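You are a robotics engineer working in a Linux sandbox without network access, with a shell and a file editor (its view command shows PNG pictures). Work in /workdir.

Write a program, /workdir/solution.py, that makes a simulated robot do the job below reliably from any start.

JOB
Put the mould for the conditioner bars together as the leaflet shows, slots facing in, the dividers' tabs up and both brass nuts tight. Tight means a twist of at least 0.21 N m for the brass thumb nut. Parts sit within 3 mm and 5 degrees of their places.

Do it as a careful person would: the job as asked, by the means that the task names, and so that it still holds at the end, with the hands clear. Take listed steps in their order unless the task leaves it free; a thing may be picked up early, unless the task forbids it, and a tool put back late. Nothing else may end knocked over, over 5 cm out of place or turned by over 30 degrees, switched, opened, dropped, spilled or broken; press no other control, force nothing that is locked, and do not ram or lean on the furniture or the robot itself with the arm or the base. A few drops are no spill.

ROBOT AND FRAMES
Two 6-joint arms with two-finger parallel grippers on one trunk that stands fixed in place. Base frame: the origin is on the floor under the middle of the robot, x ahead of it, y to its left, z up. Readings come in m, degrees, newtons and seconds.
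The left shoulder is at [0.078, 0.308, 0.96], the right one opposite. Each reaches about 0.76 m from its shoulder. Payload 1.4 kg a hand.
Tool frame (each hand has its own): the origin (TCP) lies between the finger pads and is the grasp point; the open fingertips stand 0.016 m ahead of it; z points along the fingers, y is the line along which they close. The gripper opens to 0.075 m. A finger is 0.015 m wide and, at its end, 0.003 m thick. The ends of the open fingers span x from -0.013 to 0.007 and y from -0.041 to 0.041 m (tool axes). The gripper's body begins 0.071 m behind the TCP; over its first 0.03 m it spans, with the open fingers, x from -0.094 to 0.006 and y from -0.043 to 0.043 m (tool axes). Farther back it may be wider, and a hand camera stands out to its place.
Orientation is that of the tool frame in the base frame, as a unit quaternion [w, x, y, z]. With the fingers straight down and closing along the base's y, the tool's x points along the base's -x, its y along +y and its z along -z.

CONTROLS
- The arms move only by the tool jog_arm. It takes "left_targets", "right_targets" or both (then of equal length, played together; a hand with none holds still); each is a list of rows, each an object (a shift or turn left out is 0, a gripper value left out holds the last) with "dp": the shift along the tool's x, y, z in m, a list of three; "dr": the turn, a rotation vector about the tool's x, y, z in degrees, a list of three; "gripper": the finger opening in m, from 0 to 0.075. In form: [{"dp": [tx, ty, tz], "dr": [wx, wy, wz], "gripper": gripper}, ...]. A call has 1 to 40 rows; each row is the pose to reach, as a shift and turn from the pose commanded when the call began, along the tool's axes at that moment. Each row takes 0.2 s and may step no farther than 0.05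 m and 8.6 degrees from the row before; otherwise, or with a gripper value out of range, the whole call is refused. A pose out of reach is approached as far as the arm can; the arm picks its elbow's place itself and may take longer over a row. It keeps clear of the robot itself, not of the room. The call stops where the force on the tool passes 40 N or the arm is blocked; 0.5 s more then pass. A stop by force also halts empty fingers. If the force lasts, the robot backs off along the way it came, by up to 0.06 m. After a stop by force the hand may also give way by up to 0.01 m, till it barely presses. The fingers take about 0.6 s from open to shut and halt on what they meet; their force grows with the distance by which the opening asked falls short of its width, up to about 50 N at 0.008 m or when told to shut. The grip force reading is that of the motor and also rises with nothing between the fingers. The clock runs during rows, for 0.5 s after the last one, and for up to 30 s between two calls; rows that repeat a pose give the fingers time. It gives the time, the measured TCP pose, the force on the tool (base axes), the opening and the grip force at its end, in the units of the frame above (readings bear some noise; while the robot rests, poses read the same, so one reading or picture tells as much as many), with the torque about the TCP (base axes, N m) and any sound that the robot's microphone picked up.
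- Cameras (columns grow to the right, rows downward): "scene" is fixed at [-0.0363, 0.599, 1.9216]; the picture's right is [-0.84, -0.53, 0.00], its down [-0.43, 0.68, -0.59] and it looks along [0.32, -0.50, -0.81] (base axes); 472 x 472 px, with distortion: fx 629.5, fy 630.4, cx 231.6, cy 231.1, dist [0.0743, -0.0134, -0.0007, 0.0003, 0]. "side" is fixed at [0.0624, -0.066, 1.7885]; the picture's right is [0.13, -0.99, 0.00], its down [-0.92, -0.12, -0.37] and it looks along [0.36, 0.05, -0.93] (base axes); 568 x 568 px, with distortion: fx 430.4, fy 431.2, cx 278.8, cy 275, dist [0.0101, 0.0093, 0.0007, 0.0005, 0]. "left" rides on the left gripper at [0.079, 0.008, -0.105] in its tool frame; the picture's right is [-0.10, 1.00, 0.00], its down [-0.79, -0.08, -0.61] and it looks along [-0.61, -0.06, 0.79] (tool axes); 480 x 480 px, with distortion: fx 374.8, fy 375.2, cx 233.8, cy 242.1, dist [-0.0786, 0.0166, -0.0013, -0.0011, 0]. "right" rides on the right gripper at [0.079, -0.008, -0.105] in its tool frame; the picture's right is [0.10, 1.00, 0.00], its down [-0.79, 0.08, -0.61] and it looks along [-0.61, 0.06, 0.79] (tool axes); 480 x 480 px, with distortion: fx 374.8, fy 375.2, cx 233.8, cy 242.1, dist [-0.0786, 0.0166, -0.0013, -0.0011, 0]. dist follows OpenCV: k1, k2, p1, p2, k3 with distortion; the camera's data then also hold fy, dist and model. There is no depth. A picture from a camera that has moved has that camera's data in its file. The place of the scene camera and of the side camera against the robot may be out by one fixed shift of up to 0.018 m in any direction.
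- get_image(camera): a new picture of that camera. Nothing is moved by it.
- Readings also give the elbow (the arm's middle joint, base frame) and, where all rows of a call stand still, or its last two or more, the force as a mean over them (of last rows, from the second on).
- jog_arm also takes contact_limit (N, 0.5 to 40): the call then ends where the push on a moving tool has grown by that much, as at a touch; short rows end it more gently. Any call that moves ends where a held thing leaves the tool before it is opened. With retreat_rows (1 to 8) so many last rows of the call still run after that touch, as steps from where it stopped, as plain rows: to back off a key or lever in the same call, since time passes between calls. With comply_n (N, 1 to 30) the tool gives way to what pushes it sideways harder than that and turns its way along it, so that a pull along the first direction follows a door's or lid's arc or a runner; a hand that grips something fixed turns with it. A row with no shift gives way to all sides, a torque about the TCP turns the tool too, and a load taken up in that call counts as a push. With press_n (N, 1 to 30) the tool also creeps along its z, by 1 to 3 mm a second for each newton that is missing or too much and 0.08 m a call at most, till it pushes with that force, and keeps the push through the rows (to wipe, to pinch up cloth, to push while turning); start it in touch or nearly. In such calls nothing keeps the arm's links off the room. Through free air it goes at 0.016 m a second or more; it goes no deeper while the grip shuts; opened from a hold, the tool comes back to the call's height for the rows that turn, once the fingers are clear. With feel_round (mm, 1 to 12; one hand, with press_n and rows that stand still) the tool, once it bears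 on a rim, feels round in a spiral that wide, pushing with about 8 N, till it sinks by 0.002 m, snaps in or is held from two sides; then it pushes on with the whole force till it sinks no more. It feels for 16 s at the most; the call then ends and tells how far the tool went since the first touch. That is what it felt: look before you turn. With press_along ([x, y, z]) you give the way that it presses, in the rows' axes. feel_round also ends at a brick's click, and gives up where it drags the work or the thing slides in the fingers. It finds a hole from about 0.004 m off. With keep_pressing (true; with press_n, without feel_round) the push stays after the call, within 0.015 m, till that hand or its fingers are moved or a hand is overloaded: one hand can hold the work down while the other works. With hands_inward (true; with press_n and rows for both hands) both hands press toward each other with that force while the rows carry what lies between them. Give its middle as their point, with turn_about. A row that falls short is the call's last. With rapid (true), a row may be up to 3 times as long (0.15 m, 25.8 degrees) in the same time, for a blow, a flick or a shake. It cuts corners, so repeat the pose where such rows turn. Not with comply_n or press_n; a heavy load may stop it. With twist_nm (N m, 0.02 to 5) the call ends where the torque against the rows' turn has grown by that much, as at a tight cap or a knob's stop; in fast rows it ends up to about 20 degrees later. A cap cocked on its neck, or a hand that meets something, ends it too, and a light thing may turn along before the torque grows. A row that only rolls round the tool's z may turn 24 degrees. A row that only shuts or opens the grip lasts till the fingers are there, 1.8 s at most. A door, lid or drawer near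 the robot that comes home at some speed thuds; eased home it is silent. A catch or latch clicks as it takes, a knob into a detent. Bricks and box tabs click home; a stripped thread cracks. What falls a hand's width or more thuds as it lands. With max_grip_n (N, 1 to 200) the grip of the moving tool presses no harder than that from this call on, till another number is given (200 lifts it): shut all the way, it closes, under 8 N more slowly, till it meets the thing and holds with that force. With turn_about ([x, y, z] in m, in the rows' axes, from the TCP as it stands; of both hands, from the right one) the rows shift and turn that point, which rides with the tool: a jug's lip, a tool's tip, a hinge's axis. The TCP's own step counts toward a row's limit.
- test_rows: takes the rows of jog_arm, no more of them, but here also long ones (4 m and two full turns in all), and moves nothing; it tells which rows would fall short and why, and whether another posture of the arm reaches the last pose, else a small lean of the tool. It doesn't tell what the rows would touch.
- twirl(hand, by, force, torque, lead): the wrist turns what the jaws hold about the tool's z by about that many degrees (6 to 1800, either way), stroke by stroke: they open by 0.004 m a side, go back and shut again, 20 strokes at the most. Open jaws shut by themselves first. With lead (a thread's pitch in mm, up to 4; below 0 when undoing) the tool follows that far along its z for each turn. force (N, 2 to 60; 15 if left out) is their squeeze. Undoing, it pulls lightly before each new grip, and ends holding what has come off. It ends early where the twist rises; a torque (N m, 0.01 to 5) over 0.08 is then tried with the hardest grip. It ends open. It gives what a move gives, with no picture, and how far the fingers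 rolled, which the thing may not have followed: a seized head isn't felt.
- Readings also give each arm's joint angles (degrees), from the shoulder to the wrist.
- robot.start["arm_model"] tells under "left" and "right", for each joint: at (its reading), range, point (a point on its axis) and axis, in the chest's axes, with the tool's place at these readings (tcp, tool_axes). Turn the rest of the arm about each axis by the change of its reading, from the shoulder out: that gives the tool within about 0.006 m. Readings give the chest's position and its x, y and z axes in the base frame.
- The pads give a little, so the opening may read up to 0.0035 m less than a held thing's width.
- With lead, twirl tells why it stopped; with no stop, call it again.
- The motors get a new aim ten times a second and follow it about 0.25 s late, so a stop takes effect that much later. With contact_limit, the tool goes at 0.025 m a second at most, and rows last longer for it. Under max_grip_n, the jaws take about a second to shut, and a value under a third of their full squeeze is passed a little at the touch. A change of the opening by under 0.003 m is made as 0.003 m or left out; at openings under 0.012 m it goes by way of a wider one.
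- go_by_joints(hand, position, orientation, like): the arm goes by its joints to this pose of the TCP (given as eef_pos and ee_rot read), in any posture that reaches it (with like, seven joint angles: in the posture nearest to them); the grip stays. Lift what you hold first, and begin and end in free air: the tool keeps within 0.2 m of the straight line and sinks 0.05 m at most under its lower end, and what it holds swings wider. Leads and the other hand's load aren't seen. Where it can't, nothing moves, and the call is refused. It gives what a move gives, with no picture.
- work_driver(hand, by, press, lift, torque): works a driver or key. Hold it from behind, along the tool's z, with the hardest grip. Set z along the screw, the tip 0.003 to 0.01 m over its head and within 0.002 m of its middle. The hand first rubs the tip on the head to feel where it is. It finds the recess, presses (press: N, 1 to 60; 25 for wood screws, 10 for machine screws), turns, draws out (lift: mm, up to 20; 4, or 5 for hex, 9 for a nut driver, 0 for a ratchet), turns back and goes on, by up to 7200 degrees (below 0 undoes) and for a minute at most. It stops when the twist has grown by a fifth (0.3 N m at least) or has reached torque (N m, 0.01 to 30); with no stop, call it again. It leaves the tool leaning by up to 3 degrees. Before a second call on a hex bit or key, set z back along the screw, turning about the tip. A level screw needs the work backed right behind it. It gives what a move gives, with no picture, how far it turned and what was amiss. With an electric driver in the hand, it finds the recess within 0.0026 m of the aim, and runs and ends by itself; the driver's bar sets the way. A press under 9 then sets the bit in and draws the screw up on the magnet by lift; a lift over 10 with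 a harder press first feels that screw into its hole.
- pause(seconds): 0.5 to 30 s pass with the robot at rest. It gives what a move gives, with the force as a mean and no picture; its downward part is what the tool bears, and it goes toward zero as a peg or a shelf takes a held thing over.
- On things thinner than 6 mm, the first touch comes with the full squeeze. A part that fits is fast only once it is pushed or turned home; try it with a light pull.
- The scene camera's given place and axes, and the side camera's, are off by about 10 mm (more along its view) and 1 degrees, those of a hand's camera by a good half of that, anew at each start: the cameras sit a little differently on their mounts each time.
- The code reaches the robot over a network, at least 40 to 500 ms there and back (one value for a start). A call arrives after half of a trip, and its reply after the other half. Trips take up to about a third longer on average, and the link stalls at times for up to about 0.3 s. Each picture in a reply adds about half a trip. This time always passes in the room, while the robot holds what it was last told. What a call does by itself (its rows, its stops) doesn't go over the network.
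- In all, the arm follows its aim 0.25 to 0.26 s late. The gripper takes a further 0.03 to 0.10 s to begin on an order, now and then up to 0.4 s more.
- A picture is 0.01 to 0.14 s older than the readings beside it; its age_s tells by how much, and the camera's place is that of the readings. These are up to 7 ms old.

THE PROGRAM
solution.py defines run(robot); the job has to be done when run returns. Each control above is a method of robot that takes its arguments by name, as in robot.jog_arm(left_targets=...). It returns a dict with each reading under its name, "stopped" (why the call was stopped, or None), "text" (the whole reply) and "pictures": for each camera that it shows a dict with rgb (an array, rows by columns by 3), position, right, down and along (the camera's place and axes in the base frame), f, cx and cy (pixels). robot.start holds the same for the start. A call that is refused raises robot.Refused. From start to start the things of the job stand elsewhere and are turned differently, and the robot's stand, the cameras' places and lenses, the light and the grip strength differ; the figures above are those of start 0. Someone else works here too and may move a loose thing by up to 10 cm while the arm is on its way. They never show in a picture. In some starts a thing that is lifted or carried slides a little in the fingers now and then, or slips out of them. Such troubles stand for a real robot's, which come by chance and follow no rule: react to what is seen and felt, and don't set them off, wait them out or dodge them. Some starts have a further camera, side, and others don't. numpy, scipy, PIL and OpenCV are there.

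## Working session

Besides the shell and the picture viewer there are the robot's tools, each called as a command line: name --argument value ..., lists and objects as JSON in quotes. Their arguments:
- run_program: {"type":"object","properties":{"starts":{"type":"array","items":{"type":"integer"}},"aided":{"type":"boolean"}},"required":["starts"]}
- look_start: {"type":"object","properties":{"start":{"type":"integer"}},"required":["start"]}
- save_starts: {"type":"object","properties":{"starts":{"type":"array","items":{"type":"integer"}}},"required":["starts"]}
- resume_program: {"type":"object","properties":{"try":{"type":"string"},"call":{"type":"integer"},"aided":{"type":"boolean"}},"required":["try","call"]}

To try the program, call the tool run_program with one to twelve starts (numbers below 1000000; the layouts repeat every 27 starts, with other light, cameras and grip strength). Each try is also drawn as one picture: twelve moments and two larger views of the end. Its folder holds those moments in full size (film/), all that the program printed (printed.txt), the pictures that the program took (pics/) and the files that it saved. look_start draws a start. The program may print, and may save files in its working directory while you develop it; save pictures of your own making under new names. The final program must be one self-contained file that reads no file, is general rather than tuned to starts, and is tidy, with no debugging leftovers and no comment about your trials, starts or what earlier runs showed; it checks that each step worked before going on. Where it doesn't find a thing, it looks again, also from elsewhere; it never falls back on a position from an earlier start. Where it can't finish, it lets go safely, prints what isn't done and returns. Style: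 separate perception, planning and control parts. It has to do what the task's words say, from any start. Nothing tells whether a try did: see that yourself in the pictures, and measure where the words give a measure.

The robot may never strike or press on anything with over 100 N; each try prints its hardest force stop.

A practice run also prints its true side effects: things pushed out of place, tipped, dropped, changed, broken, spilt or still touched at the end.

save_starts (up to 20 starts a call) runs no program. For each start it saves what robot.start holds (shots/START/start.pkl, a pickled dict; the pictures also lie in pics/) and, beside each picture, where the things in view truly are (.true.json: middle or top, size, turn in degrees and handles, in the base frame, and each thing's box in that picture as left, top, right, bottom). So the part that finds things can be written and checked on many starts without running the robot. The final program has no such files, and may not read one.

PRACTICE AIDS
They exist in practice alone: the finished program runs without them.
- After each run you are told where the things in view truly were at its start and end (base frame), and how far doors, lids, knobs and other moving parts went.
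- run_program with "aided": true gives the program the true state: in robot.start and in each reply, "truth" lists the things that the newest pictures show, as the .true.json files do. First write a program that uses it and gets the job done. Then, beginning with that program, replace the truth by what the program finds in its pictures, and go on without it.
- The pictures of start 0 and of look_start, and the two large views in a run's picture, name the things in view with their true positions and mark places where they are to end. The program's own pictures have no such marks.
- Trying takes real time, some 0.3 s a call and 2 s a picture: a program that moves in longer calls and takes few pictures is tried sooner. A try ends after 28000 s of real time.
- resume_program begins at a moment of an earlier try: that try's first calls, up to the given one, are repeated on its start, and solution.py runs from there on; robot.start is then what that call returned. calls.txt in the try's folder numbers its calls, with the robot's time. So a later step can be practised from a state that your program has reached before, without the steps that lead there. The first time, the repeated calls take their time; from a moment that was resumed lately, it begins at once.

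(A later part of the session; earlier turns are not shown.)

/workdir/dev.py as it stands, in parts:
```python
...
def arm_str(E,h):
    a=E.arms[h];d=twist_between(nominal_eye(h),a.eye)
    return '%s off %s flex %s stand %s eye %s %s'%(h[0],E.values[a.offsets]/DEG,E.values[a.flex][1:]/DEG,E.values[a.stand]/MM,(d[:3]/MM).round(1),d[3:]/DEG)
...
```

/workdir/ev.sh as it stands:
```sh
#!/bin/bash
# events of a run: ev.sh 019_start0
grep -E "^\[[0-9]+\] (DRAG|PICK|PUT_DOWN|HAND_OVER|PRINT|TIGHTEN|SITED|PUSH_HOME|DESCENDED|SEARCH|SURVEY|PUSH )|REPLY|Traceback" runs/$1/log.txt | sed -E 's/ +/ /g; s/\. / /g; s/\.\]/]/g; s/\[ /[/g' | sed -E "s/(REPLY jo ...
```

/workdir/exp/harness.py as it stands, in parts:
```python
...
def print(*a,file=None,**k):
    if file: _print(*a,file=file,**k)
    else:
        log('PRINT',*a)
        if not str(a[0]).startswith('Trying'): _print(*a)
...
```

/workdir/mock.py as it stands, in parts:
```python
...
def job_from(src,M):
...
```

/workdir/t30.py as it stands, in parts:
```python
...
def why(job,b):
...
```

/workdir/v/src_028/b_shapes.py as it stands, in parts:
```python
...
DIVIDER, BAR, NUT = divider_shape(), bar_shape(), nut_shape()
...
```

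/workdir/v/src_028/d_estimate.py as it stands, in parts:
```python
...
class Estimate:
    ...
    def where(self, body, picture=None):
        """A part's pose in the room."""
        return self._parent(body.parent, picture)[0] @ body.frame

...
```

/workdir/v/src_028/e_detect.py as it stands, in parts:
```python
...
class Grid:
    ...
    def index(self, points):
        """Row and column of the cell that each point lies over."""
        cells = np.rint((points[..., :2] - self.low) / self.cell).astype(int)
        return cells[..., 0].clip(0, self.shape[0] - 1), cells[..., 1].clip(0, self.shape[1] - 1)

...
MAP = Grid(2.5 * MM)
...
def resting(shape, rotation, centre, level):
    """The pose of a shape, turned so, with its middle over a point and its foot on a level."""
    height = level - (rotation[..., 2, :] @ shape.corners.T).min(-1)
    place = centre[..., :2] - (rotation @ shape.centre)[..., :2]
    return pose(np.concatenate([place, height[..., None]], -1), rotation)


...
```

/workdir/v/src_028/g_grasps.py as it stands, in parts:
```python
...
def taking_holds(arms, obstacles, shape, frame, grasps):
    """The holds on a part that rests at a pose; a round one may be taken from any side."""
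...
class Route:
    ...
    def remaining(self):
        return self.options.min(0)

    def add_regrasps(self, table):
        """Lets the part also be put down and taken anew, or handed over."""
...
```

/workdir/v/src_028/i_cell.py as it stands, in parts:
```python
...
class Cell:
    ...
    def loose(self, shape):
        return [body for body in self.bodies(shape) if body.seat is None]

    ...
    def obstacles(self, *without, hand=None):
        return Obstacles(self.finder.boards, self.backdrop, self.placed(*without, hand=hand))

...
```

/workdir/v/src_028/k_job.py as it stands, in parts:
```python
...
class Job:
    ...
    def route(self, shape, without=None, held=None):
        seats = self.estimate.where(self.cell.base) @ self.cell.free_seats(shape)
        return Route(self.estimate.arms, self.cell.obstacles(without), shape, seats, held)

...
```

run_program --starts '[34,40,35,37,45,47,49,50,53,29,42,39]' --aided true

```text
start 34: the program ran to its end; ended at 1308 s after 573 calls; force stops 0; side effects: none; picture: runs/028_start34/film.png
truly, at the start (base frame, m): mould base middle [0.611, -0.107, 0.787], turned -154.0 degrees; slotted side middle [0.708, 0.183, 0.775], turned -89.0 degrees; end wall middle [0.695, -0.365, 0.771], turned -96.0 degrees; clamp bar middle [0.45, 0.281, 0.754], turned 92.0 degrees; slotted side middle [0.651, 0.164, 0.775], turned 79.0 degrees; end wall middle [0.687, -0.435, 0.771], turned -96.0 degrees; clamp bar middle [0.563, 0.304, 0.754], turned -155.0 degrees; pink divider middle [0.555, -0.31, 0.783], turned -96.0 degrees; pink divider middle [0.55, -0.36, 0.783], turned -96.0 degrees; pink divider middle [0.544, -0.41, 0.783], turned -96.0 degrees; pink divider middle [0.539, -0.459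, 0.783], turned -96.0 degrees; pink divider middle [0.534, -0.509, 0.783], turned -96.0 degrees; brass thumb nut middle [0.528, 0.16, 0.758], turned -63.0 degrees; brass thumb nut middle [0.748, 0.119, 0.758], turned 50.0 degrees; parts board middle [0.593, 0.18, 0.744], turned -89.0 degrees; parts board middle [0.604, -0.416, 0.751], turned -96.0 degrees
truly, at the end (base frame, m): mould base middle [0.481, -0.101, 0.787], turned 100.0 degrees; slotted side middle [0.516, -0.095, 0.787], turned -80.0 degrees; end wall middle [0.494, -0.176, 0.792], turned -80.0 degrees; clamp bar middle [0.462, 0.0, 0.815], turned 101.0 degrees; slotted side middle [0.445, -0.108, 0.787], turned 100.0 degrees; end wall middle [0.467, -0.027, 0.792], turned -80.0 degrees; clamp bar middle [0.499, -0.202, 0.816], turned -80.0 degrees; pink divider middle [0.476, -0.078, 0.804], turned -80.0 degrees; pink divider middle [0.485, -0.125, 0.804], turned -80.0 degrees; pink divider middle [0.489, -0.149, 0.804], turned -80.0 degrees; pink divider middle [0.472, -0.054, 0.804], turned -80.0 degrees; pink divider middle [0.481, -0.102, 0.804], turned -80.0 degrees; brass thumb nut middle [0.463, -0.001, 0.835], turned -56.0 degrees; brass thumb nut middle [0.749, 0.119, 0.758], turned 50.0 degrees; parts board middle [0.593, 0.18, 0.744], turned -89.0 degrees; leaflet middle [0.9, 0.003, 0.873], turned -86.0 degrees
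CAPPED
MB 388 calls 573 sim 1308 real 3105 robot 2829

start 40: the program ran to its end; ended at 1392 s after 537 calls; force stops 0; side effects: none; picture: runs/028_start40/film.png
truly, at the start (base frame, m): mould base middle [0.457, -0.065, 0.787], turned 26.0 degrees; slotted side middle [0.617, 0.197, 0.751], turned -84.0 degrees; end wall middle [0.516, -0.316, 0.771], turned -77.0 degrees; clamp bar middle [0.401, 0.33, 0.757], turned -100.0 degrees; slotted side middle [0.47, 0.227, 0.775], turned -94.0 degrees; end wall middle [0.532, -0.385, 0.771], turned -77.0 degrees; clamp bar middle [0.352, 0.25, 0.757], turned -94.0 degrees; pink divider middle [0.366, -0.309, 0.783], turned -77.0 degrees; pink divider middle [0.377, -0.358, 0.783], turned -77.0 degrees; pink divider middle [0.388, -0.407, 0.783], turned -77.0 degrees; pink divider middle [0.399, -0.456, 0.783], turned -77.0 degrees; pink divider middle [0.41, -0.504, 0.783], turned -77.0 degrees; brass thumb nut middle [0.35, 0.083, 0.75], turned -143.0 degrees; brass thumb nut middle [0.512, 0.134, 0.758], turned -148.0 degrees; parts board middle [0.446, -0.394, 0.751], turned -77.0 degrees; parts board middle [0.42, 0.23, 0.744], turned -94.0 degrees
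truly, at the end (base frame, m): mould base middle [0.448, -0.137, 0.787], turned -3.0 degrees; slotted side middle [0.446, -0.174, 0.787], turned 177.0 degrees; end wall middle [0.372, -0.134, 0.792], turned -3.0 degrees; clamp bar middle [0.347, -0.133, 0.815], turned 177.0 degrees; slotted side middle [0.449, -0.102, 0.787], turned -3.0 degrees; end wall middle [0.522, -0.141, 0.792], turned -3.0 degrees; clamp bar middle [0.549, -0.143, 0.815], turned -1.0 degrees; pink divider middle [0.399, -0.135, 0.804], turned -3.0 degrees; pink divider middle [0.495, -0.14, 0.804], turned -3.0 degrees; pink divider middle [0.447, -0.138, 0.804], turned -3.0 degrees; pink divider middle [0.423, -0.136, 0.804], turned -3.0 degrees; pink divider middle [0.471, -0.139, 0.804], turned -3.0 degrees; brass thumb nut middle [0.346, -0.132, 0.835], turned -162.0 degrees; brass thumb nut middle [0.55, -0.143, 0.835], turned -26.0 degrees; parts board middle [0.446, -0.394, 0.751], turned -77.0 degrees; folded teal t-shirt middle [0.504, 0.646, 0.769], turned -89.0 degrees
The mould is assembled.
MB 313 calls 537 sim 1392 real 3621 robot 3247

start 35: the program ran to its end; ended at 1457 s after 570 calls; force stops 0; side effects: none; picture: runs/028_start35/film.png
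truly, at the start (base frame, m): mould base middle [0.562, -0.072, 0.787], turned 23.0 degrees; slotted side middle [0.664, 0.336, 0.775], turned -87.0 degrees; end wall middle [0.644, -0.347, 0.771], turned -96.0 degrees; clamp bar middle [0.415, 0.367, 0.754], turned 48.0 degrees; slotted side middle [0.607, 0.233, 0.775], turned 86.0 degrees; end wall middle [0.637, -0.417, 0.771], turned -96.0 degrees; clamp bar middle [0.515, 0.248, 0.757], turned -5.0 degrees; pink divider middle [0.504, -0.293, 0.783], turned -96.0 degrees; pink divider middle [0.499, -0.343, 0.783], turned -96.0 degrees; pink divider middle [0.494, -0.393, 0.783], turned -96.0 degrees; pink divider middle [0.489, -0.442, 0.783], turned -96.0 degrees; pink divider middle [0.484, -0.492, 0.783], turned -96.0 degrees; brass thumb nut middle [0.446, 0.238, 0.758], turned -12.0 degrees; brass thumb nut middle [0.386, 0.108, 0.753], turned -24.0 degrees; parts board middle [0.548, 0.247, 0.744], turned -92.0 degrees; parts board middle [0.554, -0.398, 0.751], turned -96.0 degrees
truly, at the end (base frame, m): mould base middle [0.477, -0.041, 0.787], turned 78.0 degrees; slotted side middle [0.512, -0.048, 0.787], turned -101.0 degrees; end wall middle [0.462, -0.115, 0.792], turned -102.0 degrees; clamp bar middle [0.498, 0.06, 0.815], turned 81.0 degrees; slotted side middle [0.442, -0.034, 0.787], turned 78.0 degrees; end wall middle [0.492, 0.033, 0.792], turned -101.0 degrees; clamp bar middle [0.457, -0.141, 0.815], turned 78.0 degrees; pink divider middle [0.487, 0.006, 0.804], turned -102.0 degrees; pink divider middle [0.477, -0.041, 0.804], turned -101.0 degrees; pink divider middle [0.472, -0.065, 0.804], turned -102.0 degrees; pink divider middle [0.482, -0.018, 0.804], turned -101.0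 degrees; pink divider middle [0.467, -0.088, 0.804], turned -102.0 degrees; brass thumb nut middle [0.497, 0.059, 0.835], turned -7.0 degrees; brass thumb nut middle [0.456, -0.14, 0.835], turned 69.0 degrees; parts board middle [0.552, -0.399, 0.751], turned -96.0 degrees; folded teal t-shirt middle [0.604, 0.646, 0.769], turned -89.0 degrees
The mould is assembled.
MB 306 calls 570 sim 1457 real 3780 robot 3495

start 37: the program ran to its end; ended at 1651 s after 751 calls; force stops 0; side effects: none; picture: runs/028_start37/film.png
truly, at the start (base frame, m): mould base middle [0.61, -0.068, 0.787], turned 134.0 degrees; slotted side middle [0.702, 0.221, 0.775], turned -91.0 degrees; end wall middle [0.657, -0.299, 0.771], turned -87.0 degrees; clamp bar middle [0.508, 0.374, 0.754], turned 89.0 degrees; slotted side middle [0.621, 0.237, 0.775], turned 87.0 degrees; end wall middle [0.66, -0.369, 0.771], turned -87.0 degrees; clamp bar middle [0.478, 0.267, 0.757], turned 82.0 degrees; pink divider middle [0.51, -0.266, 0.783], turned -87.0 degrees; pink divider middle [0.512, -0.316, 0.783], turned -87.0 degrees; pink divider middle [0.515, -0.366, 0.783], turned -87.0 degrees; pink divider middle [0.517, -0.416, 0.783], turned -87.0 degrees; pink divider middle [0.519, -0.466, 0.783], turned -87.0 degrees; brass thumb nut middle [0.414, 0.18, 0.754], turned -95.0 degrees; brass thumb nut middle [0.52, 0.104, 0.758], turned 79.0 degrees; parts board middle [0.574, -0.363, 0.751], turned -87.0 degrees; parts board middle [0.587, 0.222, 0.744], turned -91.0 degrees
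truly, at the end (base frame, m): mould base middle [0.5, -0.085, 0.787], turned 87.0 degrees; slotted side middle [0.536, -0.087, 0.787], turned -93.0 degrees; end wall middle [0.496, -0.16, 0.792], turned -93.0 degrees; clamp bar middle [0.495, -0.187, 0.815], turned -93.0 degrees; slotted side middle [0.464, -0.083, 0.787], turned 87.0 degrees; end wall middle [0.504, -0.009, 0.792], turned -93.0 degrees; clamp bar middle [0.505, 0.018, 0.815], turned 89.0 degrees; pink divider middle [0.497, -0.133, 0.804], turned -93.0 degrees; pink divider middle [0.501, -0.061, 0.804], turned -93.0 degrees; pink divider middle [0.499, -0.109, 0.804], turned -94.0 degrees; pink divider middle [0.5, -0.085, 0.804], turned -93.0 degrees; pink divider middle [0.502, -0.038, 0.804], turned -93.0 degrees; brass thumb nut middle [0.494, -0.187, 0.835], turned -122.0 degrees; brass thumb nut middle [0.506, 0.017, 0.835], turned 79.0 degrees; parts board middle [0.574, -0.363, 0.751], turned -87.0 degrees; folded teal t-shirt middle [0.654, 0.646, 0.769], turned -89.0 degrees
The mould is assembled.
MB 296 calls 751 sim 1651 real 4252 robot 3892

start 45: the program ran to its end; ended at 1885 s after 846 calls; force stops 0; side effects: none; picture: runs/028_start45/film.png
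truly, at the start (base frame, m): mould base middle [0.555, -0.012, 0.787], turned 161.0 degrees; slotted side middle [0.671, 0.367, 0.775], turned -87.0 degrees; end wall middle [0.639, -0.308, 0.771], turned -100.0 degrees; clamp bar middle [0.481, 0.414, 0.757], turned -106.0 degrees; slotted side middle [0.595, 0.275, 0.775], turned -90.0 degrees; end wall middle [0.627, -0.377, 0.771], turned -100.0 degrees; clamp bar middle [0.384, 0.281, 0.754], turned -155.0 degrees; pink divider middle [0.503, -0.244, 0.783], turned -100.0 degrees; pink divider middle [0.494, -0.293, 0.783], turned -100.0 degrees; pink divider middle [0.486, -0.342, 0.783], turned -100.0 degrees; pink divider middle [0.477, -0.392, 0.783], turned -100.0 degrees; pink divider middle [0.469, -0.441, 0.783], turned -100.0 degrees; brass thumb nut middle [0.437, 0.123, 0.754], turned 177.0 degrees; brass thumb nut middle [0.505, 0.169, 0.758], turned 22.0 degrees; parts board middle [0.545, 0.275, 0.744], turned -90.0 degrees; parts board middle [0.545, -0.353, 0.751], turned -100.0 degrees
truly, at the end (base frame, m): mould base middle [0.487, -0.052, 0.787], turned 108.0 degrees; slotted side middle [0.522, -0.04, 0.787], turned -72.0 degrees; end wall middle [0.511, -0.123, 0.792], turned -72.0 degrees; clamp bar middle [0.519, -0.148, 0.815], turned -72.0 degrees; slotted side middle [0.453, -0.063, 0.787], turned 108.0 degrees; end wall middle [0.465, 0.02, 0.792], turned -72.0 degrees; clamp bar middle [0.455, 0.046, 0.815], turned -72.0 degrees; pink divider middle [0.473, -0.006, 0.804], turned -72.0 degrees; pink divider middle [0.503, -0.097, 0.804], turned -72.0 degrees; pink divider middle [0.495, -0.074, 0.804], turned -72.0 degrees; pink divider middle [0.481, -0.028, 0.804],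 turned -72.0 degrees; pink divider middle [0.488, -0.051, 0.804], turned -72.0 degrees; brass thumb nut middle [0.519, -0.148, 0.835], turned 95.0 degrees; brass thumb nut middle [0.456, 0.045, 0.835], turned 91.0 degrees; parts board middle [0.546, -0.351, 0.751], turned -100.0 degrees; parts board middle [0.546, 0.277, 0.744], turned -90.0 degrees
The mould is assembled.
MB 305 calls 846 sim 1885 real 4503 robot 4144

start 47: the program ran to its end; ended at 903 s after 416 calls; force stops 0; side effects: none; picture: runs/028_start47/film.png
truly, at the start (base frame, m): mould base middle [0.465, -0.021, 0.787], turned 83.0 degrees; slotted side middle [0.626, 0.385, 0.775], turned 95.0 degrees; end wall middle [0.563, -0.256, 0.771], turned -85.0 degrees; clamp bar middle [0.466, 0.398, 0.757], turned 70.0 degrees; slotted side middle [0.58, 0.366, 0.775], turned 98.0 degrees; end wall middle [0.569, -0.325, 0.771], turned -85.0 degrees; clamp bar middle [0.352, 0.297, 0.754], turned 143.0 degrees; pink divider middle [0.415, -0.229, 0.783], turned -85.0 degrees; pink divider middle [0.419, -0.278, 0.783], turned -85.0 degrees; pink divider middle [0.424, -0.328, 0.783], turned -85.0 degrees; pink divider middle [0.428, -0.378, 0.783], turned -85.0 degrees; pink divider middle [0.433, -0.428, 0.783], turned -85.0 degrees; brass thumb nut middle [0.357, 0.162, 0.752], turned -71.0 degrees; brass thumb nut middle [0.424, 0.173, 0.758], turned 24.0 degrees; parts board middle [0.509, 0.304, 0.744], turned -85.0 degrees; parts board middle [0.483, -0.323, 0.751], turned -85.0 degrees
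truly, at the end (base frame, m): mould base middle [0.465, -0.021, 0.787], turned 83.0 degrees; slotted side middle [0.501, -0.025, 0.787], turned -97.0 degrees; end wall middle [0.456, -0.096, 0.792], turned -96.0 degrees; clamp bar middle [0.477, 0.082, 0.815], turned 84.0 degrees; slotted side middle [0.429, -0.017, 0.787], turned 83.0 degrees; end wall middle [0.474, 0.054, 0.792], turned -96.0 degrees; clamp bar middle [0.453, -0.123, 0.815], turned 83.0 degrees; pink divider middle [0.47, 0.026, 0.804], turned -97.0 degrees; pink divider middle [0.459, -0.069, 0.804], turned -97.0 degrees; pink divider middle [0.465, -0.021, 0.804], turned -97.0 degrees; pink divider middle [0.462, -0.045, 0.804], turned -97.0 degrees; pink divider middle [0.467, 0.002, 0.804], turned -97.0 degrees; brass thumb nut middle [0.357, 0.162, 0.752], turned -71.0 degrees; brass thumb nut middle [0.477, 0.081, 0.835], turned 14.0 degrees; parts board middle [0.509, 0.305, 0.744], turned -85.0 degrees; folded teal t-shirt middle [0.554, 0.696, 0.769], turned -89.0 degrees
CAPPED
MB 288 calls 416 sim 903 real 2462 robot 2204

start 49: the program ran to its end; ended at 2417 s after 1075 calls; force stops 0; side effects: none; picture: runs/028_start49/film.png
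truly, at the start (base frame, m): mould base middle [0.567, -0.087, 0.787], turned 151.0 degrees; slotted side middle [0.733, 0.284, 0.775], turned 74.0 degrees; end wall middle [0.665, -0.331, 0.771], turned -85.0 degrees; clamp bar middle [0.491, 0.331, 0.754], turned 1.0 degrees; slotted side middle [0.636, 0.207, 0.775], turned -88.0 degrees; end wall middle [0.671, -0.401, 0.771], turned -85.0 degrees; clamp bar middle [0.515, 0.218, 0.757], turned -88.0 degrees; pink divider middle [0.517, -0.304, 0.783], turned -85.0 degrees; pink divider middle [0.521, -0.354, 0.783], turned -85.0 degrees; pink divider middle [0.526, -0.404, 0.783], turned -85.0 degrees; pink divider middle [0.53, -0.454, 0.783], turned -85.0 degrees; pink divider middle [0.535, -0.503, 0.783], turned -85.0 degrees; brass thumb nut middle [0.439, 0.152, 0.758], turned -61.0 degrees; brass thumb nut middle [0.416, 0.084, 0.754], turned 91.0 degrees; parts board middle [0.585, -0.398, 0.751], turned -85.0 degrees
truly, at the end (base frame, m): mould base middle [0.496, -0.09, 0.787], turned 91.0 degrees; slotted side middle [0.532, -0.09, 0.787], turned -89.0 degrees; end wall middle [0.497, -0.166, 0.792], turned -89.0 degrees; clamp bar middle [0.498, -0.192, 0.815], turned -89.0 degrees; slotted side middle [0.46, -0.091, 0.787], turned 91.0 degrees; end wall middle [0.494, -0.015, 0.792], turned -89.0 degrees; clamp bar middle [0.494, 0.013, 0.815], turned -90.0 degrees; pink divider middle [0.496, -0.114, 0.804], turned -89.0 degrees; pink divider middle [0.495, -0.067, 0.804], turned -89.0 degrees; pink divider middle [0.496, -0.138, 0.804], turned -89.0 degrees; pink divider middle [0.496, -0.091, 0.804], turned -89.0 degrees; pink divider middle [0.495, -0.042, 0.804], turned -89.0 degrees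; brass thumb nut middle [0.498, -0.192, 0.835], turned -44.0 degrees; brass thumb nut middle [0.494, 0.012, 0.835], turned 160.0 degrees; parts board middle [0.585, -0.398, 0.751], turned -85.0 degrees; folded teal t-shirt middle [0.653, 0.646, 0.769], turned -89.0 degrees
The mould is assembled.
MB 301 calls 1075 sim 2416 real 5611 robot 5192

start 50: the program ran to its end; ended at 1666 s after 726 calls; force stops 0; side effects: none; picture: runs/028_start50/film.png
truly, at the start (base frame, m): mould base middle [0.506, 0.015, 0.787], turned -178.0 degrees; slotted side middle [0.676, 0.259, 0.775], turned 71.0 degrees; end wall middle [0.627, -0.27, 0.771], turned -91.0 degrees; clamp bar middle [0.505, 0.385, 0.757], turned 55.0 degrees; slotted side middle [0.584, 0.358, 0.775], turned 91.0 degrees; end wall middle [0.625, -0.34, 0.771], turned -91.0 degrees; clamp bar middle [0.414, 0.282, 0.754], turned 72.0 degrees; pink divider middle [0.483, -0.227, 0.783], turned -91.0 degrees; pink divider middle [0.482, -0.277, 0.783], turned -91.0 degrees; pink divider middle [0.481, -0.327, 0.783], turned -91.0 degrees; pink divider middle [0.479, -0.377, 0.783], turned -91.0 degrees; pink divider middle [0.478, -0.427, 0.783], turned -91.0 degrees; brass thumb nut middle [0.365, 0.142, 0.75], turned -57.0 degrees; brass thumb nut middle [0.495, 0.179, 0.758], turned -36.0 degrees; parts board middle [0.558, 0.285, 0.744], turned -91.0 degrees; parts board middle [0.541, -0.328, 0.751], turned -91.0 degrees
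truly, at the end (base frame, m): mould base middle [0.493, -0.051, 0.787], turned 114.0 degrees; slotted side middle [0.46, -0.066, 0.787], turned 114.0 degrees; end wall middle [0.463, 0.018, 0.792], turned -66.0 degrees; clamp bar middle [0.452, 0.043, 0.815], turned 115.0 degrees; slotted side middle [0.526, -0.037, 0.787], turned -67.0 degrees; end wall middle [0.523, -0.121, 0.792], turned -66.0 degrees; clamp bar middle [0.534, -0.144, 0.815], turned 114.0 degrees; pink divider middle [0.474, -0.007, 0.804], turned -66.0 degrees; pink divider middle [0.483, -0.03, 0.804], turned -67.0 degrees; pink divider middle [0.503, -0.073, 0.804], turned -67.0 degrees; pink divider middle [0.512, -0.096, 0.804], turned -66.0 degrees; pink divider middle [0.493, -0.052, 0.804], turned -66.0 degrees; brass thumb nut middle [0.534, -0.144, 0.835], turned 90.0 degrees; brass thumb nut middle [0.452, 0.043, 0.835], turned 11.0 degrees; parts board middle [0.539, -0.33, 0.751], turned -91.0 degrees; parts board middle [0.56, 0.287, 0.744], turned -91.0 degrees
The mould is assembled.
MB 303 calls 726 sim 1666 real 4241 robot 3862

start 53: the program ran to its end; ended at 1262 s after 549 calls; force stops 0; side effects: none; picture: runs/028_start53/film.png
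truly, at the start (base frame, m): mould base middle [0.444, -0.205, 0.787], turned 0.0 degrees; slotted side middle [0.568, 0.18, 0.775], turned -79.0 degrees; end wall middle [0.512, -0.369, 0.771], turned -87.0 degrees; clamp bar middle [0.371, 0.251, 0.754], turned 12.0 degrees; slotted side middle [0.471, 0.205, 0.775], turned 96.0 degrees; end wall middle [0.516, -0.439, 0.771], turned -87.0 degrees; clamp bar middle [0.357, 0.134, 0.757], turned -86.0 degrees; pink divider middle [0.365, -0.337, 0.783], turned -87.0 degrees; pink divider middle [0.368, -0.387, 0.783], turned -87.0 degrees; pink divider middle [0.37, -0.437, 0.783], turned -87.0 degrees; pink divider middle [0.373, -0.487, 0.783], turned -87.0 degrees; pink divider middle [0.376, -0.537, 0.783], turned -87.0 degrees; brass thumb nut middle [0.273, -0.016, 0.753], turned -129.0 degrees; brass thumb nut middle [0.432, 0.001, 0.758], turned -42.0 degrees; parts board middle [0.428, 0.125, 0.744], turned -86.0 degrees; parts board middle [0.43, -0.434, 0.751], turned -87.0 degrees
truly, at the end (base frame, m): mould base middle [0.428, -0.163, 0.787], turned -19.0 degrees; slotted side middle [0.439, -0.128, 0.787], turned -19.0 degrees; end wall middle [0.356, -0.138, 0.792], turned -19.0 degrees; clamp bar middle [0.331, -0.13, 0.815], turned -19.0 degrees; slotted side middle [0.416, -0.197, 0.787], turned 161.0 degrees; end wall middle [0.499, -0.187, 0.792], turned -19.0 degrees; clamp bar middle [0.524, -0.195, 0.815], turned -17.0 degrees; pink divider middle [0.382, -0.147, 0.804], turned -19.0 degrees; pink divider middle [0.427, -0.162, 0.804], turned -19.0 degrees; pink divider middle [0.404, -0.155, 0.804], turned -19.0 degrees; pink divider middle [0.45, -0.17, 0.804], turned -18.0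 degrees; pink divider middle [0.473, -0.178, 0.804], turned -18.0 degrees; brass thumb nut middle [0.524, -0.195, 0.835], turned -46.0 degrees; brass thumb nut middle [0.331, -0.13, 0.835], turned -86.0 degrees; parts board middle [0.429, -0.433, 0.751], turned -87.0 degrees; folded teal t-shirt middle [0.504, 0.546, 0.769], turned -89.0 degrees
The mould is assembled.
MB 284 calls 549 sim 1262 real 3306 robot 3035

start 29: the program ran to its end; ended at 1614 s after 686 calls; force stops 0; side effects: none; picture: runs/028_start29/film.png
truly, at the start (base frame, m): mould base middle [0.548, -0.14, 0.787], turned -4.0 degrees; slotted side middle [0.686, 0.086, 0.775], turned 96.0 degrees; end wall middle [0.647, -0.391, 0.771], turned -97.0 degrees; clamp bar middle [0.407, 0.301, 0.749], turned -61.0 degrees; slotted side middle [0.575, 0.226, 0.775], turned 91.0 degrees; end wall middle [0.639, -0.461, 0.771], turned -97.0 degrees; clamp bar middle [0.494, 0.183, 0.757], turned -87.0 degrees; pink divider middle [0.508, -0.334, 0.783], turned -97.0 degrees; pink divider middle [0.502, -0.384, 0.783], turned -97.0 degrees; pink divider middle [0.496, -0.434, 0.783], turned -97.0 degrees; pink divider middle [0.49, -0.483, 0.783], turned -97.0 degrees; pink divider middle [0.484, -0.533, 0.783], turned -97.0 degrees; brass thumb nut middle [0.637, 0.069, 0.758], turned 137.0 degrees; brass thumb nut middle [0.51, 0.121, 0.758], turned 91.0 degrees; parts board middle [0.556, -0.441, 0.751], turned -97.0 degrees; folded teal t-shirt middle [0.604, 0.596, 0.769], turned -89.0 degrees
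truly, at the end (base frame, m): mould base middle [0.485, -0.154, 0.787], turned -77.0 degrees; slotted side middle [0.52, -0.145, 0.787], turned -77.0 degrees; end wall middle [0.467, -0.081, 0.792], turned -76.0 degrees; clamp bar middle [0.508, -0.253, 0.815], turned 104.0 degrees; slotted side middle [0.45, -0.163, 0.787], turned 103.0 degrees; end wall middle [0.502, -0.227, 0.792], turned -76.0 degrees; clamp bar middle [0.46, -0.054, 0.815], turned -76.0 degrees; pink divider middle [0.479, -0.131, 0.804], turned -76.0 degrees; pink divider middle [0.49, -0.177, 0.804], turned -76.0 degrees; pink divider middle [0.484, -0.154, 0.804], turned -76.0 degrees; pink divider middle [0.473, -0.107, 0.804], turned -76.0 degrees; pink divider middle [0.496, -0.201, 0.804], turned -75.0 degrees; brass thumb nut middle [0.508, -0.253, 0.835], turned 47.0 degrees; brass thumb nut middle [0.461, -0.055, 0.835], turned 126.0 degrees; parts board middle [0.555, -0.442, 0.751], turned -96.0 degrees; folded teal t-shirt middle [0.604, 0.596, 0.769], turned -89.0 degrees
The mould is assembled.
MB 373 calls 686 sim 1614 real 3964 robot 3557

start 42: the program ran to its end; ended at 1593 s after 580 calls; force stops 0; side effects: none; picture: runs/028_start42/film.png
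truly, at the start (base frame, m): mould base middle [0.577, -0.079, 0.787], turned 91.0 degrees; slotted side middle [0.723, 0.224, 0.775], turned 91.0 degrees; end wall middle [0.668, -0.327, 0.771], turned -91.0 degrees; clamp bar middle [0.52, 0.343, 0.754], turned 175.0 degrees; slotted side middle [0.637, 0.206, 0.775], turned -91.0 degrees; end wall middle [0.667, -0.397, 0.771], turned -91.0 degrees; clamp bar middle [0.5, 0.131, 0.757], turned 1.0 degrees; pink divider middle [0.523, -0.285, 0.783], turned -91.0 degrees; pink divider middle [0.523, -0.335, 0.783], turned -91.0 degrees; pink divider middle [0.522, -0.385, 0.783], turned -91.0 degrees; pink divider middle [0.521, -0.435, 0.783], turned -91.0 degrees; pink divider middle [0.521, -0.485, 0.783], turned -91.0 degrees; brass thumb nut middle [0.442, 0.152, 0.758], turned -135.0 degrees; brass thumb nut middle [0.588, 0.137, 0.758], turned -19.0 degrees; parts board middle [0.582, -0.386, 0.751], turned -91.0 degrees
truly, at the end (base frame, m): mould base middle [0.5, -0.082, 0.787], turned 88.0 degrees; slotted side middle [0.536, -0.083, 0.787], turned -92.0 degrees; end wall middle [0.502, -0.007, 0.792], turned -91.0 degrees; clamp bar middle [0.503, 0.021, 0.815], turned 89.0 degrees; slotted side middle [0.464, -0.082, 0.787], turned 89.0 degrees; end wall middle [0.498, -0.158, 0.792], turned -91.0 degrees; clamp bar middle [0.498, -0.184, 0.815], turned 89.0 degrees; pink divider middle [0.499, -0.106, 0.804], turned -91.0 degrees; pink divider middle [0.501, -0.059, 0.804], turned -91.0 degrees; pink divider middle [0.499, -0.131, 0.804], turned -91.0 degrees; pink divider middle [0.5, -0.082, 0.804], turned -91.0 degrees; pink divider middle [0.501, -0.035, 0.804], turned -91.0 degrees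; brass thumb nut middle [0.497, -0.184, 0.835], turned -128.0 degrees; brass thumb nut middle [0.503, 0.02, 0.835], turned -27.0 degrees; parts board middle [0.582, -0.386, 0.751], turned -91.0 degrees; folded teal t-shirt middle [0.654, 0.646, 0.769], turned -89.0 degrees
The mould is assembled.
MB 294 calls 580 sim 1593 real 3879 robot 3536

start 39: the program ran to its end; ended at 1223 s after 511 calls; force stops 0; side effects: none; picture: runs/028_start39/film.png
truly, at the start (base frame, m): mould base middle [0.438, -0.019, 0.787], turned 33.0 degrees; slotted side middle [0.571, 0.288, 0.775], turned -87.0 degrees; end wall middle [0.545, -0.283, 0.771], turned -99.0 degrees; clamp bar middle [0.37, 0.419, 0.754], turned -57.0 degrees; slotted side middle [0.396, 0.283, 0.775], turned 179.0 degrees; end wall middle [0.534, -0.352, 0.771], turned -99.0 degrees; clamp bar middle [0.412, 0.2, 0.757], turned 171.0 degrees; pink divider middle [0.409, -0.22, 0.783], turned -99.0 degrees; pink divider middle [0.401, -0.269, 0.783], turned -99.0 degrees; pink divider middle [0.393, -0.319, 0.783], turned -99.0 degrees; pink divider middle [0.385, -0.368, 0.783], turned -99.0 degrees; pink divider middle [0.377, -0.417, 0.783], turned -99.0 degrees; brass thumb nut middle [0.61, 0.298, 0.758], turned 98.0 degrees; brass thumb nut middle [0.336, 0.152, 0.758], turned -14.0 degrees; parts board middle [0.456, 0.281, 0.744], turned -87.0 degrees; parts board middle [0.452, -0.328, 0.751], turned -99.0 degrees
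truly, at the end (base frame, m): mould base middle [0.402, -0.01, 0.787], turned 64.0 degrees; slotted side middle [0.435, -0.026, 0.787], turned -116.0 degrees; end wall middle [0.435, 0.057, 0.792], turned -116.0 degrees; clamp bar middle [0.446, 0.081, 0.815], turned -115.0 degrees; slotted side middle [0.369, 0.005, 0.787], turned 64.0 degrees; end wall middle [0.369, -0.079, 0.792], turned -116.0 degrees; clamp bar middle [0.358, -0.102, 0.815], turned -115.0 degrees; pink divider middle [0.402, -0.011, 0.804], turned -115.0 degrees; pink divider middle [0.412, 0.011, 0.804], turned -115.0 degrees; pink divider middle [0.391, -0.033, 0.804], turned -116.0 degrees; pink divider middle [0.423, 0.033, 0.804], turned -116.0 degrees; pink divider middle [0.381, -0.054, 0.804], turned -115.0 degrees; brass thumb nut middle [0.358, -0.102, 0.835], turned 65.0 degrees; brass thumb nut middle [0.446, 0.082, 0.835], turned -26.0 degrees; parts board middle [0.452, -0.329, 0.751], turned -99.0 degrees; parts board middle [0.457, 0.281, 0.744], turned -87.0 degrees
The mould is assembled.
MB 303 calls 511 sim 1223 real 3376 robot 3115
```

```bash
cd /workdir; ./ev.sh 028_start34 170 | tail -22; ./ev.sh 028_start47 170 | tail -16; for s in 40 35 37 45 49 50 53 29 42 39 34 47; do echo "== $s"; grep -a "PRINT Trying" runs/028_start$s/log.txt | sed 's/PRINT Trying again: //' | tr '\n' ' ' | cut -c1-700; echo; done
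```

```text
[447] PICK t=896 nut left c[0 0 14] tilt 22 lean 0 open 51 at [531 161 748]
[455] PUSH_HOME t=914 nut left c[0 0 14] tilt 22 lean 0 open 43 at [465 0 826] seat [-103 0]
[467] DESCENDED True [-0.4 -0.9 8.5] [-0.6 0.2 -0.1]
[472] TIGHTEN t=944 ('', 'left', 204, 14)
[517] TIGHTENED z 0.3
[517] PRINT Trying again: the nut can't be taken where it is.
[517] SEARCH t=1130 nut
[525] PRINT Trying again: the nut can't be taken where it is.
[525] SEARCH t=1155 nut
[533] PRINT Trying again: the nut can't be taken where it is.
[533] SEARCH t=1181 nut
[541] PRINT Trying again: the nut can't be taken where it is.
[541] SEARCH t=1206 nut
[549] PRINT Trying again: the nut can't be taken where it is.
[549] SEARCH t=1232 nut
[557] PRINT Trying again: the nut can't be taken where it is.
[557] SEARCH t=1257 nut
[565] PRINT Trying again: the nut can't be taken where it is.
[565] SEARCH t=1283 nut
[573] PRINT Trying again: the nut can't be taken where it is.
[573] PRINT CAPPED
[573] PRINT MB 388 calls 573 sim 1308 real 3105 robot 2829
[397] REPLY jog_arm out of reach, approached as far as the arm can: row 19 (row 19: the arm would meet the robot's body; short by 0.015 m and 0.0 degrees) | right joints 
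[398] PRINT Trying again: the right arm was stopped.
[400] PICK t=860 nut right c[0 0 14] tilt 49 lean 0 open 51 at [365 165 746]
[401] REPLY jog_arm out of reach, approached as far as the arm can: row 18 (row 18: the arm would meet the robot's body; short by 0.01 m and 0.0 degrees) | right joints a
[402] PRINT Trying again: the right arm was stopped.
[404] PICK t=871 nut right c[0 0 14] tilt 41 lean 0 open 51 at [365 165 746]
[405] REPLY jog_arm out of reach, approached as far as the arm can: row 21 (row 21: the arm would meet the robot's body; short by 0.02 m and 0.0 degrees) | right joints a
[406] PRINT Trying again: the right arm was stopped.
[408] PICK t=882 nut right c[0 0 14] tilt 41 lean 0 open 51 at [365 165 746]
[409] REPLY jog_arm out of reach, approached as far as the arm can: row 18 (row 18: the arm would meet the robot's body; short by 0.016 m and 0.0 degrees) | right joints 
[410] PRINT Trying again: the right arm was stopped.
[412] PICK t=893 nut right c[0 0 14] tilt 49 lean 0 open 51 at [365 165 746]
[413] REPLY jog_arm out of reach, approached as far as the arm can: row 17 (row 17: the arm would meet the robot's body; short by 0.006 m and 0.0 degrees) | right joints 
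[414] PRINT Trying again: the right arm was stopped.
[416] PRINT CAPPED
[416] PRINT MB 288 calls 416 sim 903 real 2462 robot 2204
== 40
[356] the nut isn't where it was. 

== 35
[284] the divider slipped out of the fingers. 

== 37
[232] the end wall has slid in the fingers. [272] the end wall has slid in the fingers. [329] the end wall won't go into its place. [618] the left arm was stopped. [629] the left arm was stopped. 

== 45
[173] the side won't go into its place. [229] the side won't go into its place. [281] the side won't go into its place. [284] the side has slid in the fingers. [301] the side has slid in the fingers. [359] the side won't go into its place. [362] the side has slid in the fingers. [370] the side didn't stay where it was put. [728] the nut slipped out of the fingers. 

== 49
[133] the side has slid in the fingers. [188] the side won't go into its place. [241] the side won't go into its place. [310] the side won't go into its place. [365] the side won't go into its place. [417] the side won't go into its place. [491] the side won't go into its place. [547] the side won't go into its place. [618] the side slipped out of the fingers. 

== 50
[172] the side has slid in the fingers. [196] the side has slid in the fingers. [247] the side won't go into its place. [250] the side has slid in the fingers. [590] the nut wasn't gripped squarely. 

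== 53
[77] the side slipped out of the fingers. [266] the divider has slid in the fingers. [345] the nut isn't where it was. 

== 29
[272] the end wall won't go into its place. [307] the end wall won't go into its place. [584] the nut isn't where it was. [597] the nut isn't where it was. [610] the nut isn't where it was. 

== 42
[136] there is no clear way. 

== 39
[120] the side has slid in the fingers. [255] the divider doesn't sit in its place. 

== 34
[324] the divider isn't where it was. [354] the divider isn't where it was. [517] the nut can't be taken where it is. [525] the nut can't be taken where it is. [533] the nut can't be taken where it is. [541] the nut can't be taken where it is. [549] the nut can't be taken where it is. [557] the nut can't be taken where it is. [565] the nut can't be taken where it is. [573] the nut can't be taken where it is. 

== 47
[378] the right arm was stopped. [382] the right arm was stopped. [386] the right arm was stopped. [390] the right arm was stopped. [394] the right arm was stopped. [398] the right arm was stopped. [402] the right arm was stopped. [406] the right arm was stopped. [410] the right arm was stopped. [414] the right arm was stopped. 
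```

```bash
cd /workdir && grep -a "REPLY jog_arm" runs/028_start47/log.txt | head -2 | cut -c1-600; grep -a -h "REPLY jog_arm" runs/028_start{37,45,49,50,53,29,42,39,34,35,40}/log.txt | cut -c1-420 | head -12; ./ev.sh 028_start49 150 | sed -n 1,45p
```

```text
[377]    REPLY jog_arm  time_s: 802.4 | right_eef_pos: [0.3049, 0.1622, 0.8639] | right_ee_rot: [0.403, -0.073, 0.911, 0.053] | right_contact_force: [-1.2, 0.0, 1.4] | right_moment: [-0.07, 0.05, 0.02] | right_grip_width: 0.0499 | right_grip_force: 0.0 | right_joint angles: [70.8, 40.9, 0.0, 83.2, 25.9, 129.4, 50.6] | right hand out of reach, approached as far as the arm can: row 27 (row 27: the arm would meet the robot's body; short by 0.009 m and 0.0 degrees) | right joints allow a turn about the tool's z of: [60.0, -170.0]
[381]    REPLY jog_arm  time_s: 813.0 | right_eef_pos: [0.3135, 0.1642, 0.8453] | right_ee_rot: [0.346, -0.071, 0.934, 0.054] | right_contact_force: [-0.1, 0.3, 1.3] | right_moment: [-0.06, 0.02, 0.05] | right_grip_width: 0.0499 | right_grip_force: 0.2 | right_joint angles: [67.8, 45.0, 0.0, 77.4, 30.9, 122.3, 51.3] | right hand out of reach, approached as far as the arm can: row 20 (row 20: the arm would meet the robot's body; short by 0.018 m and 0.0 degrees) | right joints allow a turn about the tool's z of: [60.0, -170.0]
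[617]    REPLY jog_arm  time_s: 1304.7 | left_eef_pos: [0.5046, 0.0147, 0.8483] | left_ee_rot: [0.178, 0.071, 0.981, -0.01] | left_contact_force: [0.2, -0.1, 0.7] | left_moment: [0.02, 0.0, -0.02] | left_grip_width: 0.0463 | left_grip_force: 0.2 | left_joint angles: [33.6, 55.8, 0.0, 52.2, 53.4, 98.9, 23.8] | left hand out of reach, approached as far as the arm can: row 1 (row 1: the arm can't take that pose from thi
[628]    REPLY jog_arm  time_s: 1322.7 | left_eef_pos: [0.5052, 0.0153, 0.8486] | left_ee_rot: [0.173, 0.204, 0.963, -0.036] | left_contact_force: [0.2, -1.0, -0.9] | left_moment: [-0.03, 0.0, 0.0] | left_grip_width: 0.0461 | left_grip_force: 0.1 | left_joint angles: [32.9, 54.7, 0.0, 54.3, 50.9, 93.2, 8.4] | left hand out of reach, approached as far as the arm can: row 1 (row 1: the arm can't take that pose from thi
[727]    REPLY jog_arm  time_s: 1539.9 | left_eef_pos: [0.4443, 0.1202, 0.7971] | left_ee_rot: [-0.084, -0.685, 0.723, -0.045] | left_contact_force: [0.2, 0.3, 0.1] | left_moment: [-0.02, -0.05, -0.01] | left_grip_width: 0.0157 | left_grip_force: 0.1 | left_joint angles: [15.0, 41.7, 0.0, 93.4, 45.5, 79.0, 101.9] | left joints allow a turn about the tool's z of: [230.0, -10.0] | stopped in row 5 (left hand): the held
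[617]    REPLY jog_arm  time_s: 1254.7 | right_eef_pos: [0.5533, 0.0796, 0.8983] | right_ee_rot: [0.282, -0.235, 0.906, 0.211] | right_contact_force: [-2.7, -2.1, -1.2] | right_moment: [0.0, -0.03, -0.01] | right_grip_width: 0.0 | right_grip_force: 39.0 | right_joint angles: [33.9, 61.5, 0.0, 37.5, 41.1, 78.6, 9.0] | right joints allow a turn about the tool's z of: [110.0, -130.0] | stopped in row 6 (right hand): the
[76]    REPLY jog_arm  time_s: 177.0 | left_eef_pos: [0.5665, 0.1958, 0.8377] | left_ee_rot: [0.223, 0.589, 0.762, -0.152] | left_contact_force: [-0.2, 0.4, -0.2] | left_moment: [0.0, -0.01, -0.01] | left_grip_width: 0.0 | left_grip_force: 30.5 | left_joint angles: [6.8, 51.5, 0.0, 63.6, 50.5, 62.0, -65.0] | left joints allow a turn about the tool's z of: [50.0, -190.0] | stopped in row 5 (left hand): the held thing 
[283]    REPLY jog_arm  time_s: 641.6 | right_eef_pos: [0.5004, -0.3429, 0.8399] | right_ee_rot: [0.128, 0.049, 0.991, 0.001] | right_contact_force: [-0.3, -0.4, -0.3] | right_moment: [0.0, -0.01, 0.01] | right_grip_width: 0.0 | right_grip_force: 41.0 | right_joint angles: [-5.9, 38.9, 0.0, 83.8, 42.6, 89.0, -0.1] | right joints allow a turn about the tool's z of: [120.0, -120.0] | stopped in row 5 (right hand): the 
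[0] SURVEY t=0 
[51] DRAG t=105 left c[0 0 48] tilt 40 lean 0 open 32 at [478 -38 740] stud 1 by [66 24] from [568 -87 151]
[65] DRAGGED [617 -75 137]
[72] DRAG t=189 right c[0 0 48] tilt 47 lean 0 open 32 at [697 -131 740] stud -1 by [-93 -53] from [620 -64 139]
[83] DRAGGED [563 -98 115]
[89] DRAG t=227 right c[0 0 48] tilt 30 lean 0 open 32 at [611 -189 740] stud -1 by [-117 5] from [569 -95 114]
[97] DRAGGED [493 -94 87]
[103] DRAG t=261 right c[0 0 48] tilt 30 lean 0 open 32 at [507 7 740] stud 1 by [-23 19] from [502 -96 87]
[113] DRAGGED [491 -83 91]
[119] SITED [496 -89 91]
[119] PICK t=297 side left c[12 0 42] tilt 40 lean 28 open 51 at [636 209 749]
[131] PUSH_HOME t=324 side left c[12 0 42] tilt 30 lean 0 open 30 at [459 -90 760] seat [0 37]
[133] PRINT Trying again: the side has slid in the fingers.
[134] PUSH_HOME t=338 side left c[12 0 42] tilt 30 lean 0 open 30 at [459 -90 760] seat [0 36]
[153] DESCENDED False [2 -3.3 9.5] [-1 -0.4 -0.1]
[171] DESCENDED False [1.3 -2.4 9.7] [-0.7 -0.4 -0.1]
[187] DESCENDED False [0.3 -1.1 7.5] [-0.5 -0.2 0 ]
[188] PRINT Trying again: the side won't go into its place.
[189] PUSH_HOME t=433 side left c[12 0 42] tilt 31 lean 0 open 30 at [459 -93 760] seat [0 36]
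[205] DESCENDED False [-0.2 -1.4 7.2] [-0.5 -0 -0.1]
[221] DESCENDED False [-0 -1.4 7.3] [-0.5 -0.1 -0.1]
[240] DESCENDED False [0.6 -1.3 7.5] [-0.6 -0.3 -0.1]
[241] PRINT Trying again: the side won't go into its place.
[242] PUT_DOWN t=525 left c[12 0 42] tilt 32 lean 0 open 38 at [562 105 748]
[250] PICK t=552 side left c[-12 0 42] tilt 30 lean 0 open 38 at [560 108 748]
[256] PUSH_HOME t=563 side left c[-12 0 42] tilt 30 lean 0 open 30 at [459 -95 760] seat [0 36]
[273] DESCENDED False [-0.7 -0.3 7.9] [-0.4 0.2 -0.1]
[290] DESCENDED False [1 -0.1 9.2] [-0.4 -0.2 0.1]
[309] DESCENDED False [2.2 -1.2 9 ] [-0.6 -0.5 0.1]
[310] PRINT Trying again: the side won't go into its place.
[311] PUSH_HOME t=660 side left c[-12 0 42] tilt 29 lean 0 open 30 at [459 -95 760] seat [0 36]
[327] DESCENDED False [-1 0.7 5.7] [-0.2 0.2 0 ]
[345] DESCENDED False [0.2 1.1 7.8] [-0.1 -0.1 0.2]
[364] DESCENDED False [-0.1 0.3 7.6] [-0.2 -0 0 ]
[365] PRINT Trying again: the side won't go into its place.
[366] PUSH_HOME t=752 side left c[-12 0 42] tilt 29 lean 0 open 30 at [460 -95 760] seat [0 36]
[381] DESCENDED False [-0 0.3 8.6] [-0.1 -0.1 -0 ]
[398] DESCENDED False [-0.8 0.5 7.6] [-0.1 -0 -0.1]
[416] DESCENDED False [-1.9 0.2 8.5] [-0.1 0.3 -0.2]
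[417] PRINT Trying again: the side won't go into its place.
[417] PUT_DOWN t=836 left c[-12 0 42] tilt 29 lean 0 open 38 at [585 150 748]
[424] PICK t=864 side left c[-12 0 42] tilt 30 lean 0 open 38 at [581 155 748]
[430] PUSH_HOME t=876 side left c[-12 0 42] tilt 30 lean 0 open 30 at [460 -96 760] seat [0 36]
[453] DESCENDED False [1.2 -1.3 8.7] [-0.6 -0.3 -0.1]
[471] DESCENDED False [0.9 -1.3 8.1] [-0.4 -0.2 0.1]
```

```bash
cd /workdir && cat > t55.py <<'E'
from t30 import *
job=job_from('runs/028_start34/ck517.pkl',[0]);c=job.cell
b=c.loose(NUT)[0];why(job,b);F=c.estimate.where(b);print(F.round(3))
r=job.route(NUT,b);r.add_regrasps(c.table)
for obs in(None,c.obstacles(b)):
  H=taking_holds(job.estimate.arms,obs,NUT,F,r.grasps);ok=np.flatnonzero(np.isfinite(H.costs.min(0)));print(ok,H.costs.min(0)[ok],r.remaining[ok],np.isfinite(r.resting.costs[:,ok]).sum(0))
print(arm_str(job.estimate,'left'),c.backdrop[MAP.index(F[None,:3,3])[1]])
E
python3 t55.py; ./ev.sh 028_start45 150 | sed -n 1,36p
```

```text
nut [0.75 0.12 0.76] 1
    left c[ 0.  0. 14.] tilt 58 lean 0 open 51 at [751. 118. 748.] [10.  0. 20.] [ 17.7  24.   24.  -30.1] 3.2533967753746342
[[ 1.   -0.01  0.04  0.75]
 [ 0.01  1.    0.01  0.12]
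 [-0.04 -0.01  1.    0.75]
 [ 0.    0.    0.    1.  ]]
[129] [1.14] [inf] [0]
[] [] [] []
l off [ 0.13 -1.47  0.24  2.1  -0.28  0.06] flex [0.12 0.02 0.36 0.74 0.01] stand [11.85  4.33 -2.43] eye [-2.2  1.7  7.9] [-0.33 -0.65 -0.08] [0.81]
[0] SURVEY t=0 
[52] DRAG t=100 right c[0 0 48] tilt 47 lean 0 open 32 at [653 -44 740] stud -1 by [-30 -52] from [556 -11 162]
[62] DRAGGED [540 -43 148]
[68] DRAG t=162 left c[0 0 48] tilt 20 lean 0 open 32 at [452 13 740] stud 1 by [27 25] from [540 -40 149]
[81] DRAGGED [555 -19 139]
[88] DRAG t=213 right c[0 0 48] tilt 40 lean 0 open 32 at [628 -89 740] stud -1 by [-115 -50] from [552 -21 138]
[96] DRAGGED [480 -50 110]
[102] SITED [487 -51 109]
[102] PICK t=246 side left c[-12 0 42] tilt 28 lean 20 open 47 at [594 279 749]
[115] PUSH_HOME t=274 side left c[-12 0 42] tilt 21 lean 0 open 30 at [453 -62 760] seat [0 36]
[134] DESCENDED False [0.2 0.8 8.9] [-0 -0.1 0 ]
[153] DESCENDED False [-0.5 2 8.7] [0.2 0.1 0.1]
[172] DESCENDED False [-0.5 2 7.8] [0.1 0.1 0.1]
[173] PRINT Trying again: the side won't go into its place.
[174] PUSH_HOME t=372 side left c[-12 0 42] tilt 19 lean 0 open 30 at [452 -65 760] seat [0 37]
[194] DESCENDED False [-0.5 0.2 8.3] [-0.1 -0.1 -0 ]
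[212] DESCENDED False [0.3 1.4 8.9] [0 -0.1 0.1]
[228] DESCENDED False [-0.5 1.2 8.1] [0 0 0.1]
[229] PRINT Trying again: the side won't go into its place.
[230] PUSH_HOME t=458 side left c[-12 0 42] tilt 19 lean 0 open 30 at [452 -65 760] seat [-0 37]
[245] DESCENDED False [-0.1 -0.2 8.2] [-0.2 -0.2 -0 ]
[261] DESCENDED False [-0.6 1 8.2] [-0 -0.1 -0 ]
[280] DESCENDED False [0.3 0.6 8.4] [-0 -0.1 0.1]
[281] PRINT Trying again: the side won't go into its place.
[282] PUT_DOWN t=539 left c[-12 0 42] tilt 19 lean 0 open 38 at [495 242 748]
[284] PRINT Trying again: the side has slid in the fingers.
[285] PUT_DOWN t=558 left c[-12 0 42] tilt 22 lean 0 open 38 at [522 320 748]
[292] PICK t=580 side left c[-12 0 42] tilt 30 lean 0 open 38 at [528 320 748]
[299] PUSH_HOME t=591 side left c[-12 0 42] tilt 32 lean 0 open 30 at [452 -65 760] seat [0 36]
[301] PRINT Trying again: the side has slid in the fingers.
[302] PUSH_HOME t=601 side left c[-12 0 42] tilt 31 lean 0 open 30 at [452 -65 760] seat [0 36]
[319] DESCENDED False [12.6 -21.5 10.6] [-3.8 -3 -0.9]
[337] DESCENDED False [9.6 -15.9 9.8] [-2.9 -2.3 -0.7]
[358] DESCENDED False [9.2 -15 10.2] [-2.7 -2.3 -0.8]
[359] PRINT Trying again: the side won't go into its place.
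[360] PUSH_HOME t=699 side left c[-12 0 42] tilt 36 lean 0 open 30 at [449 -65 760] seat [-0 36]
```

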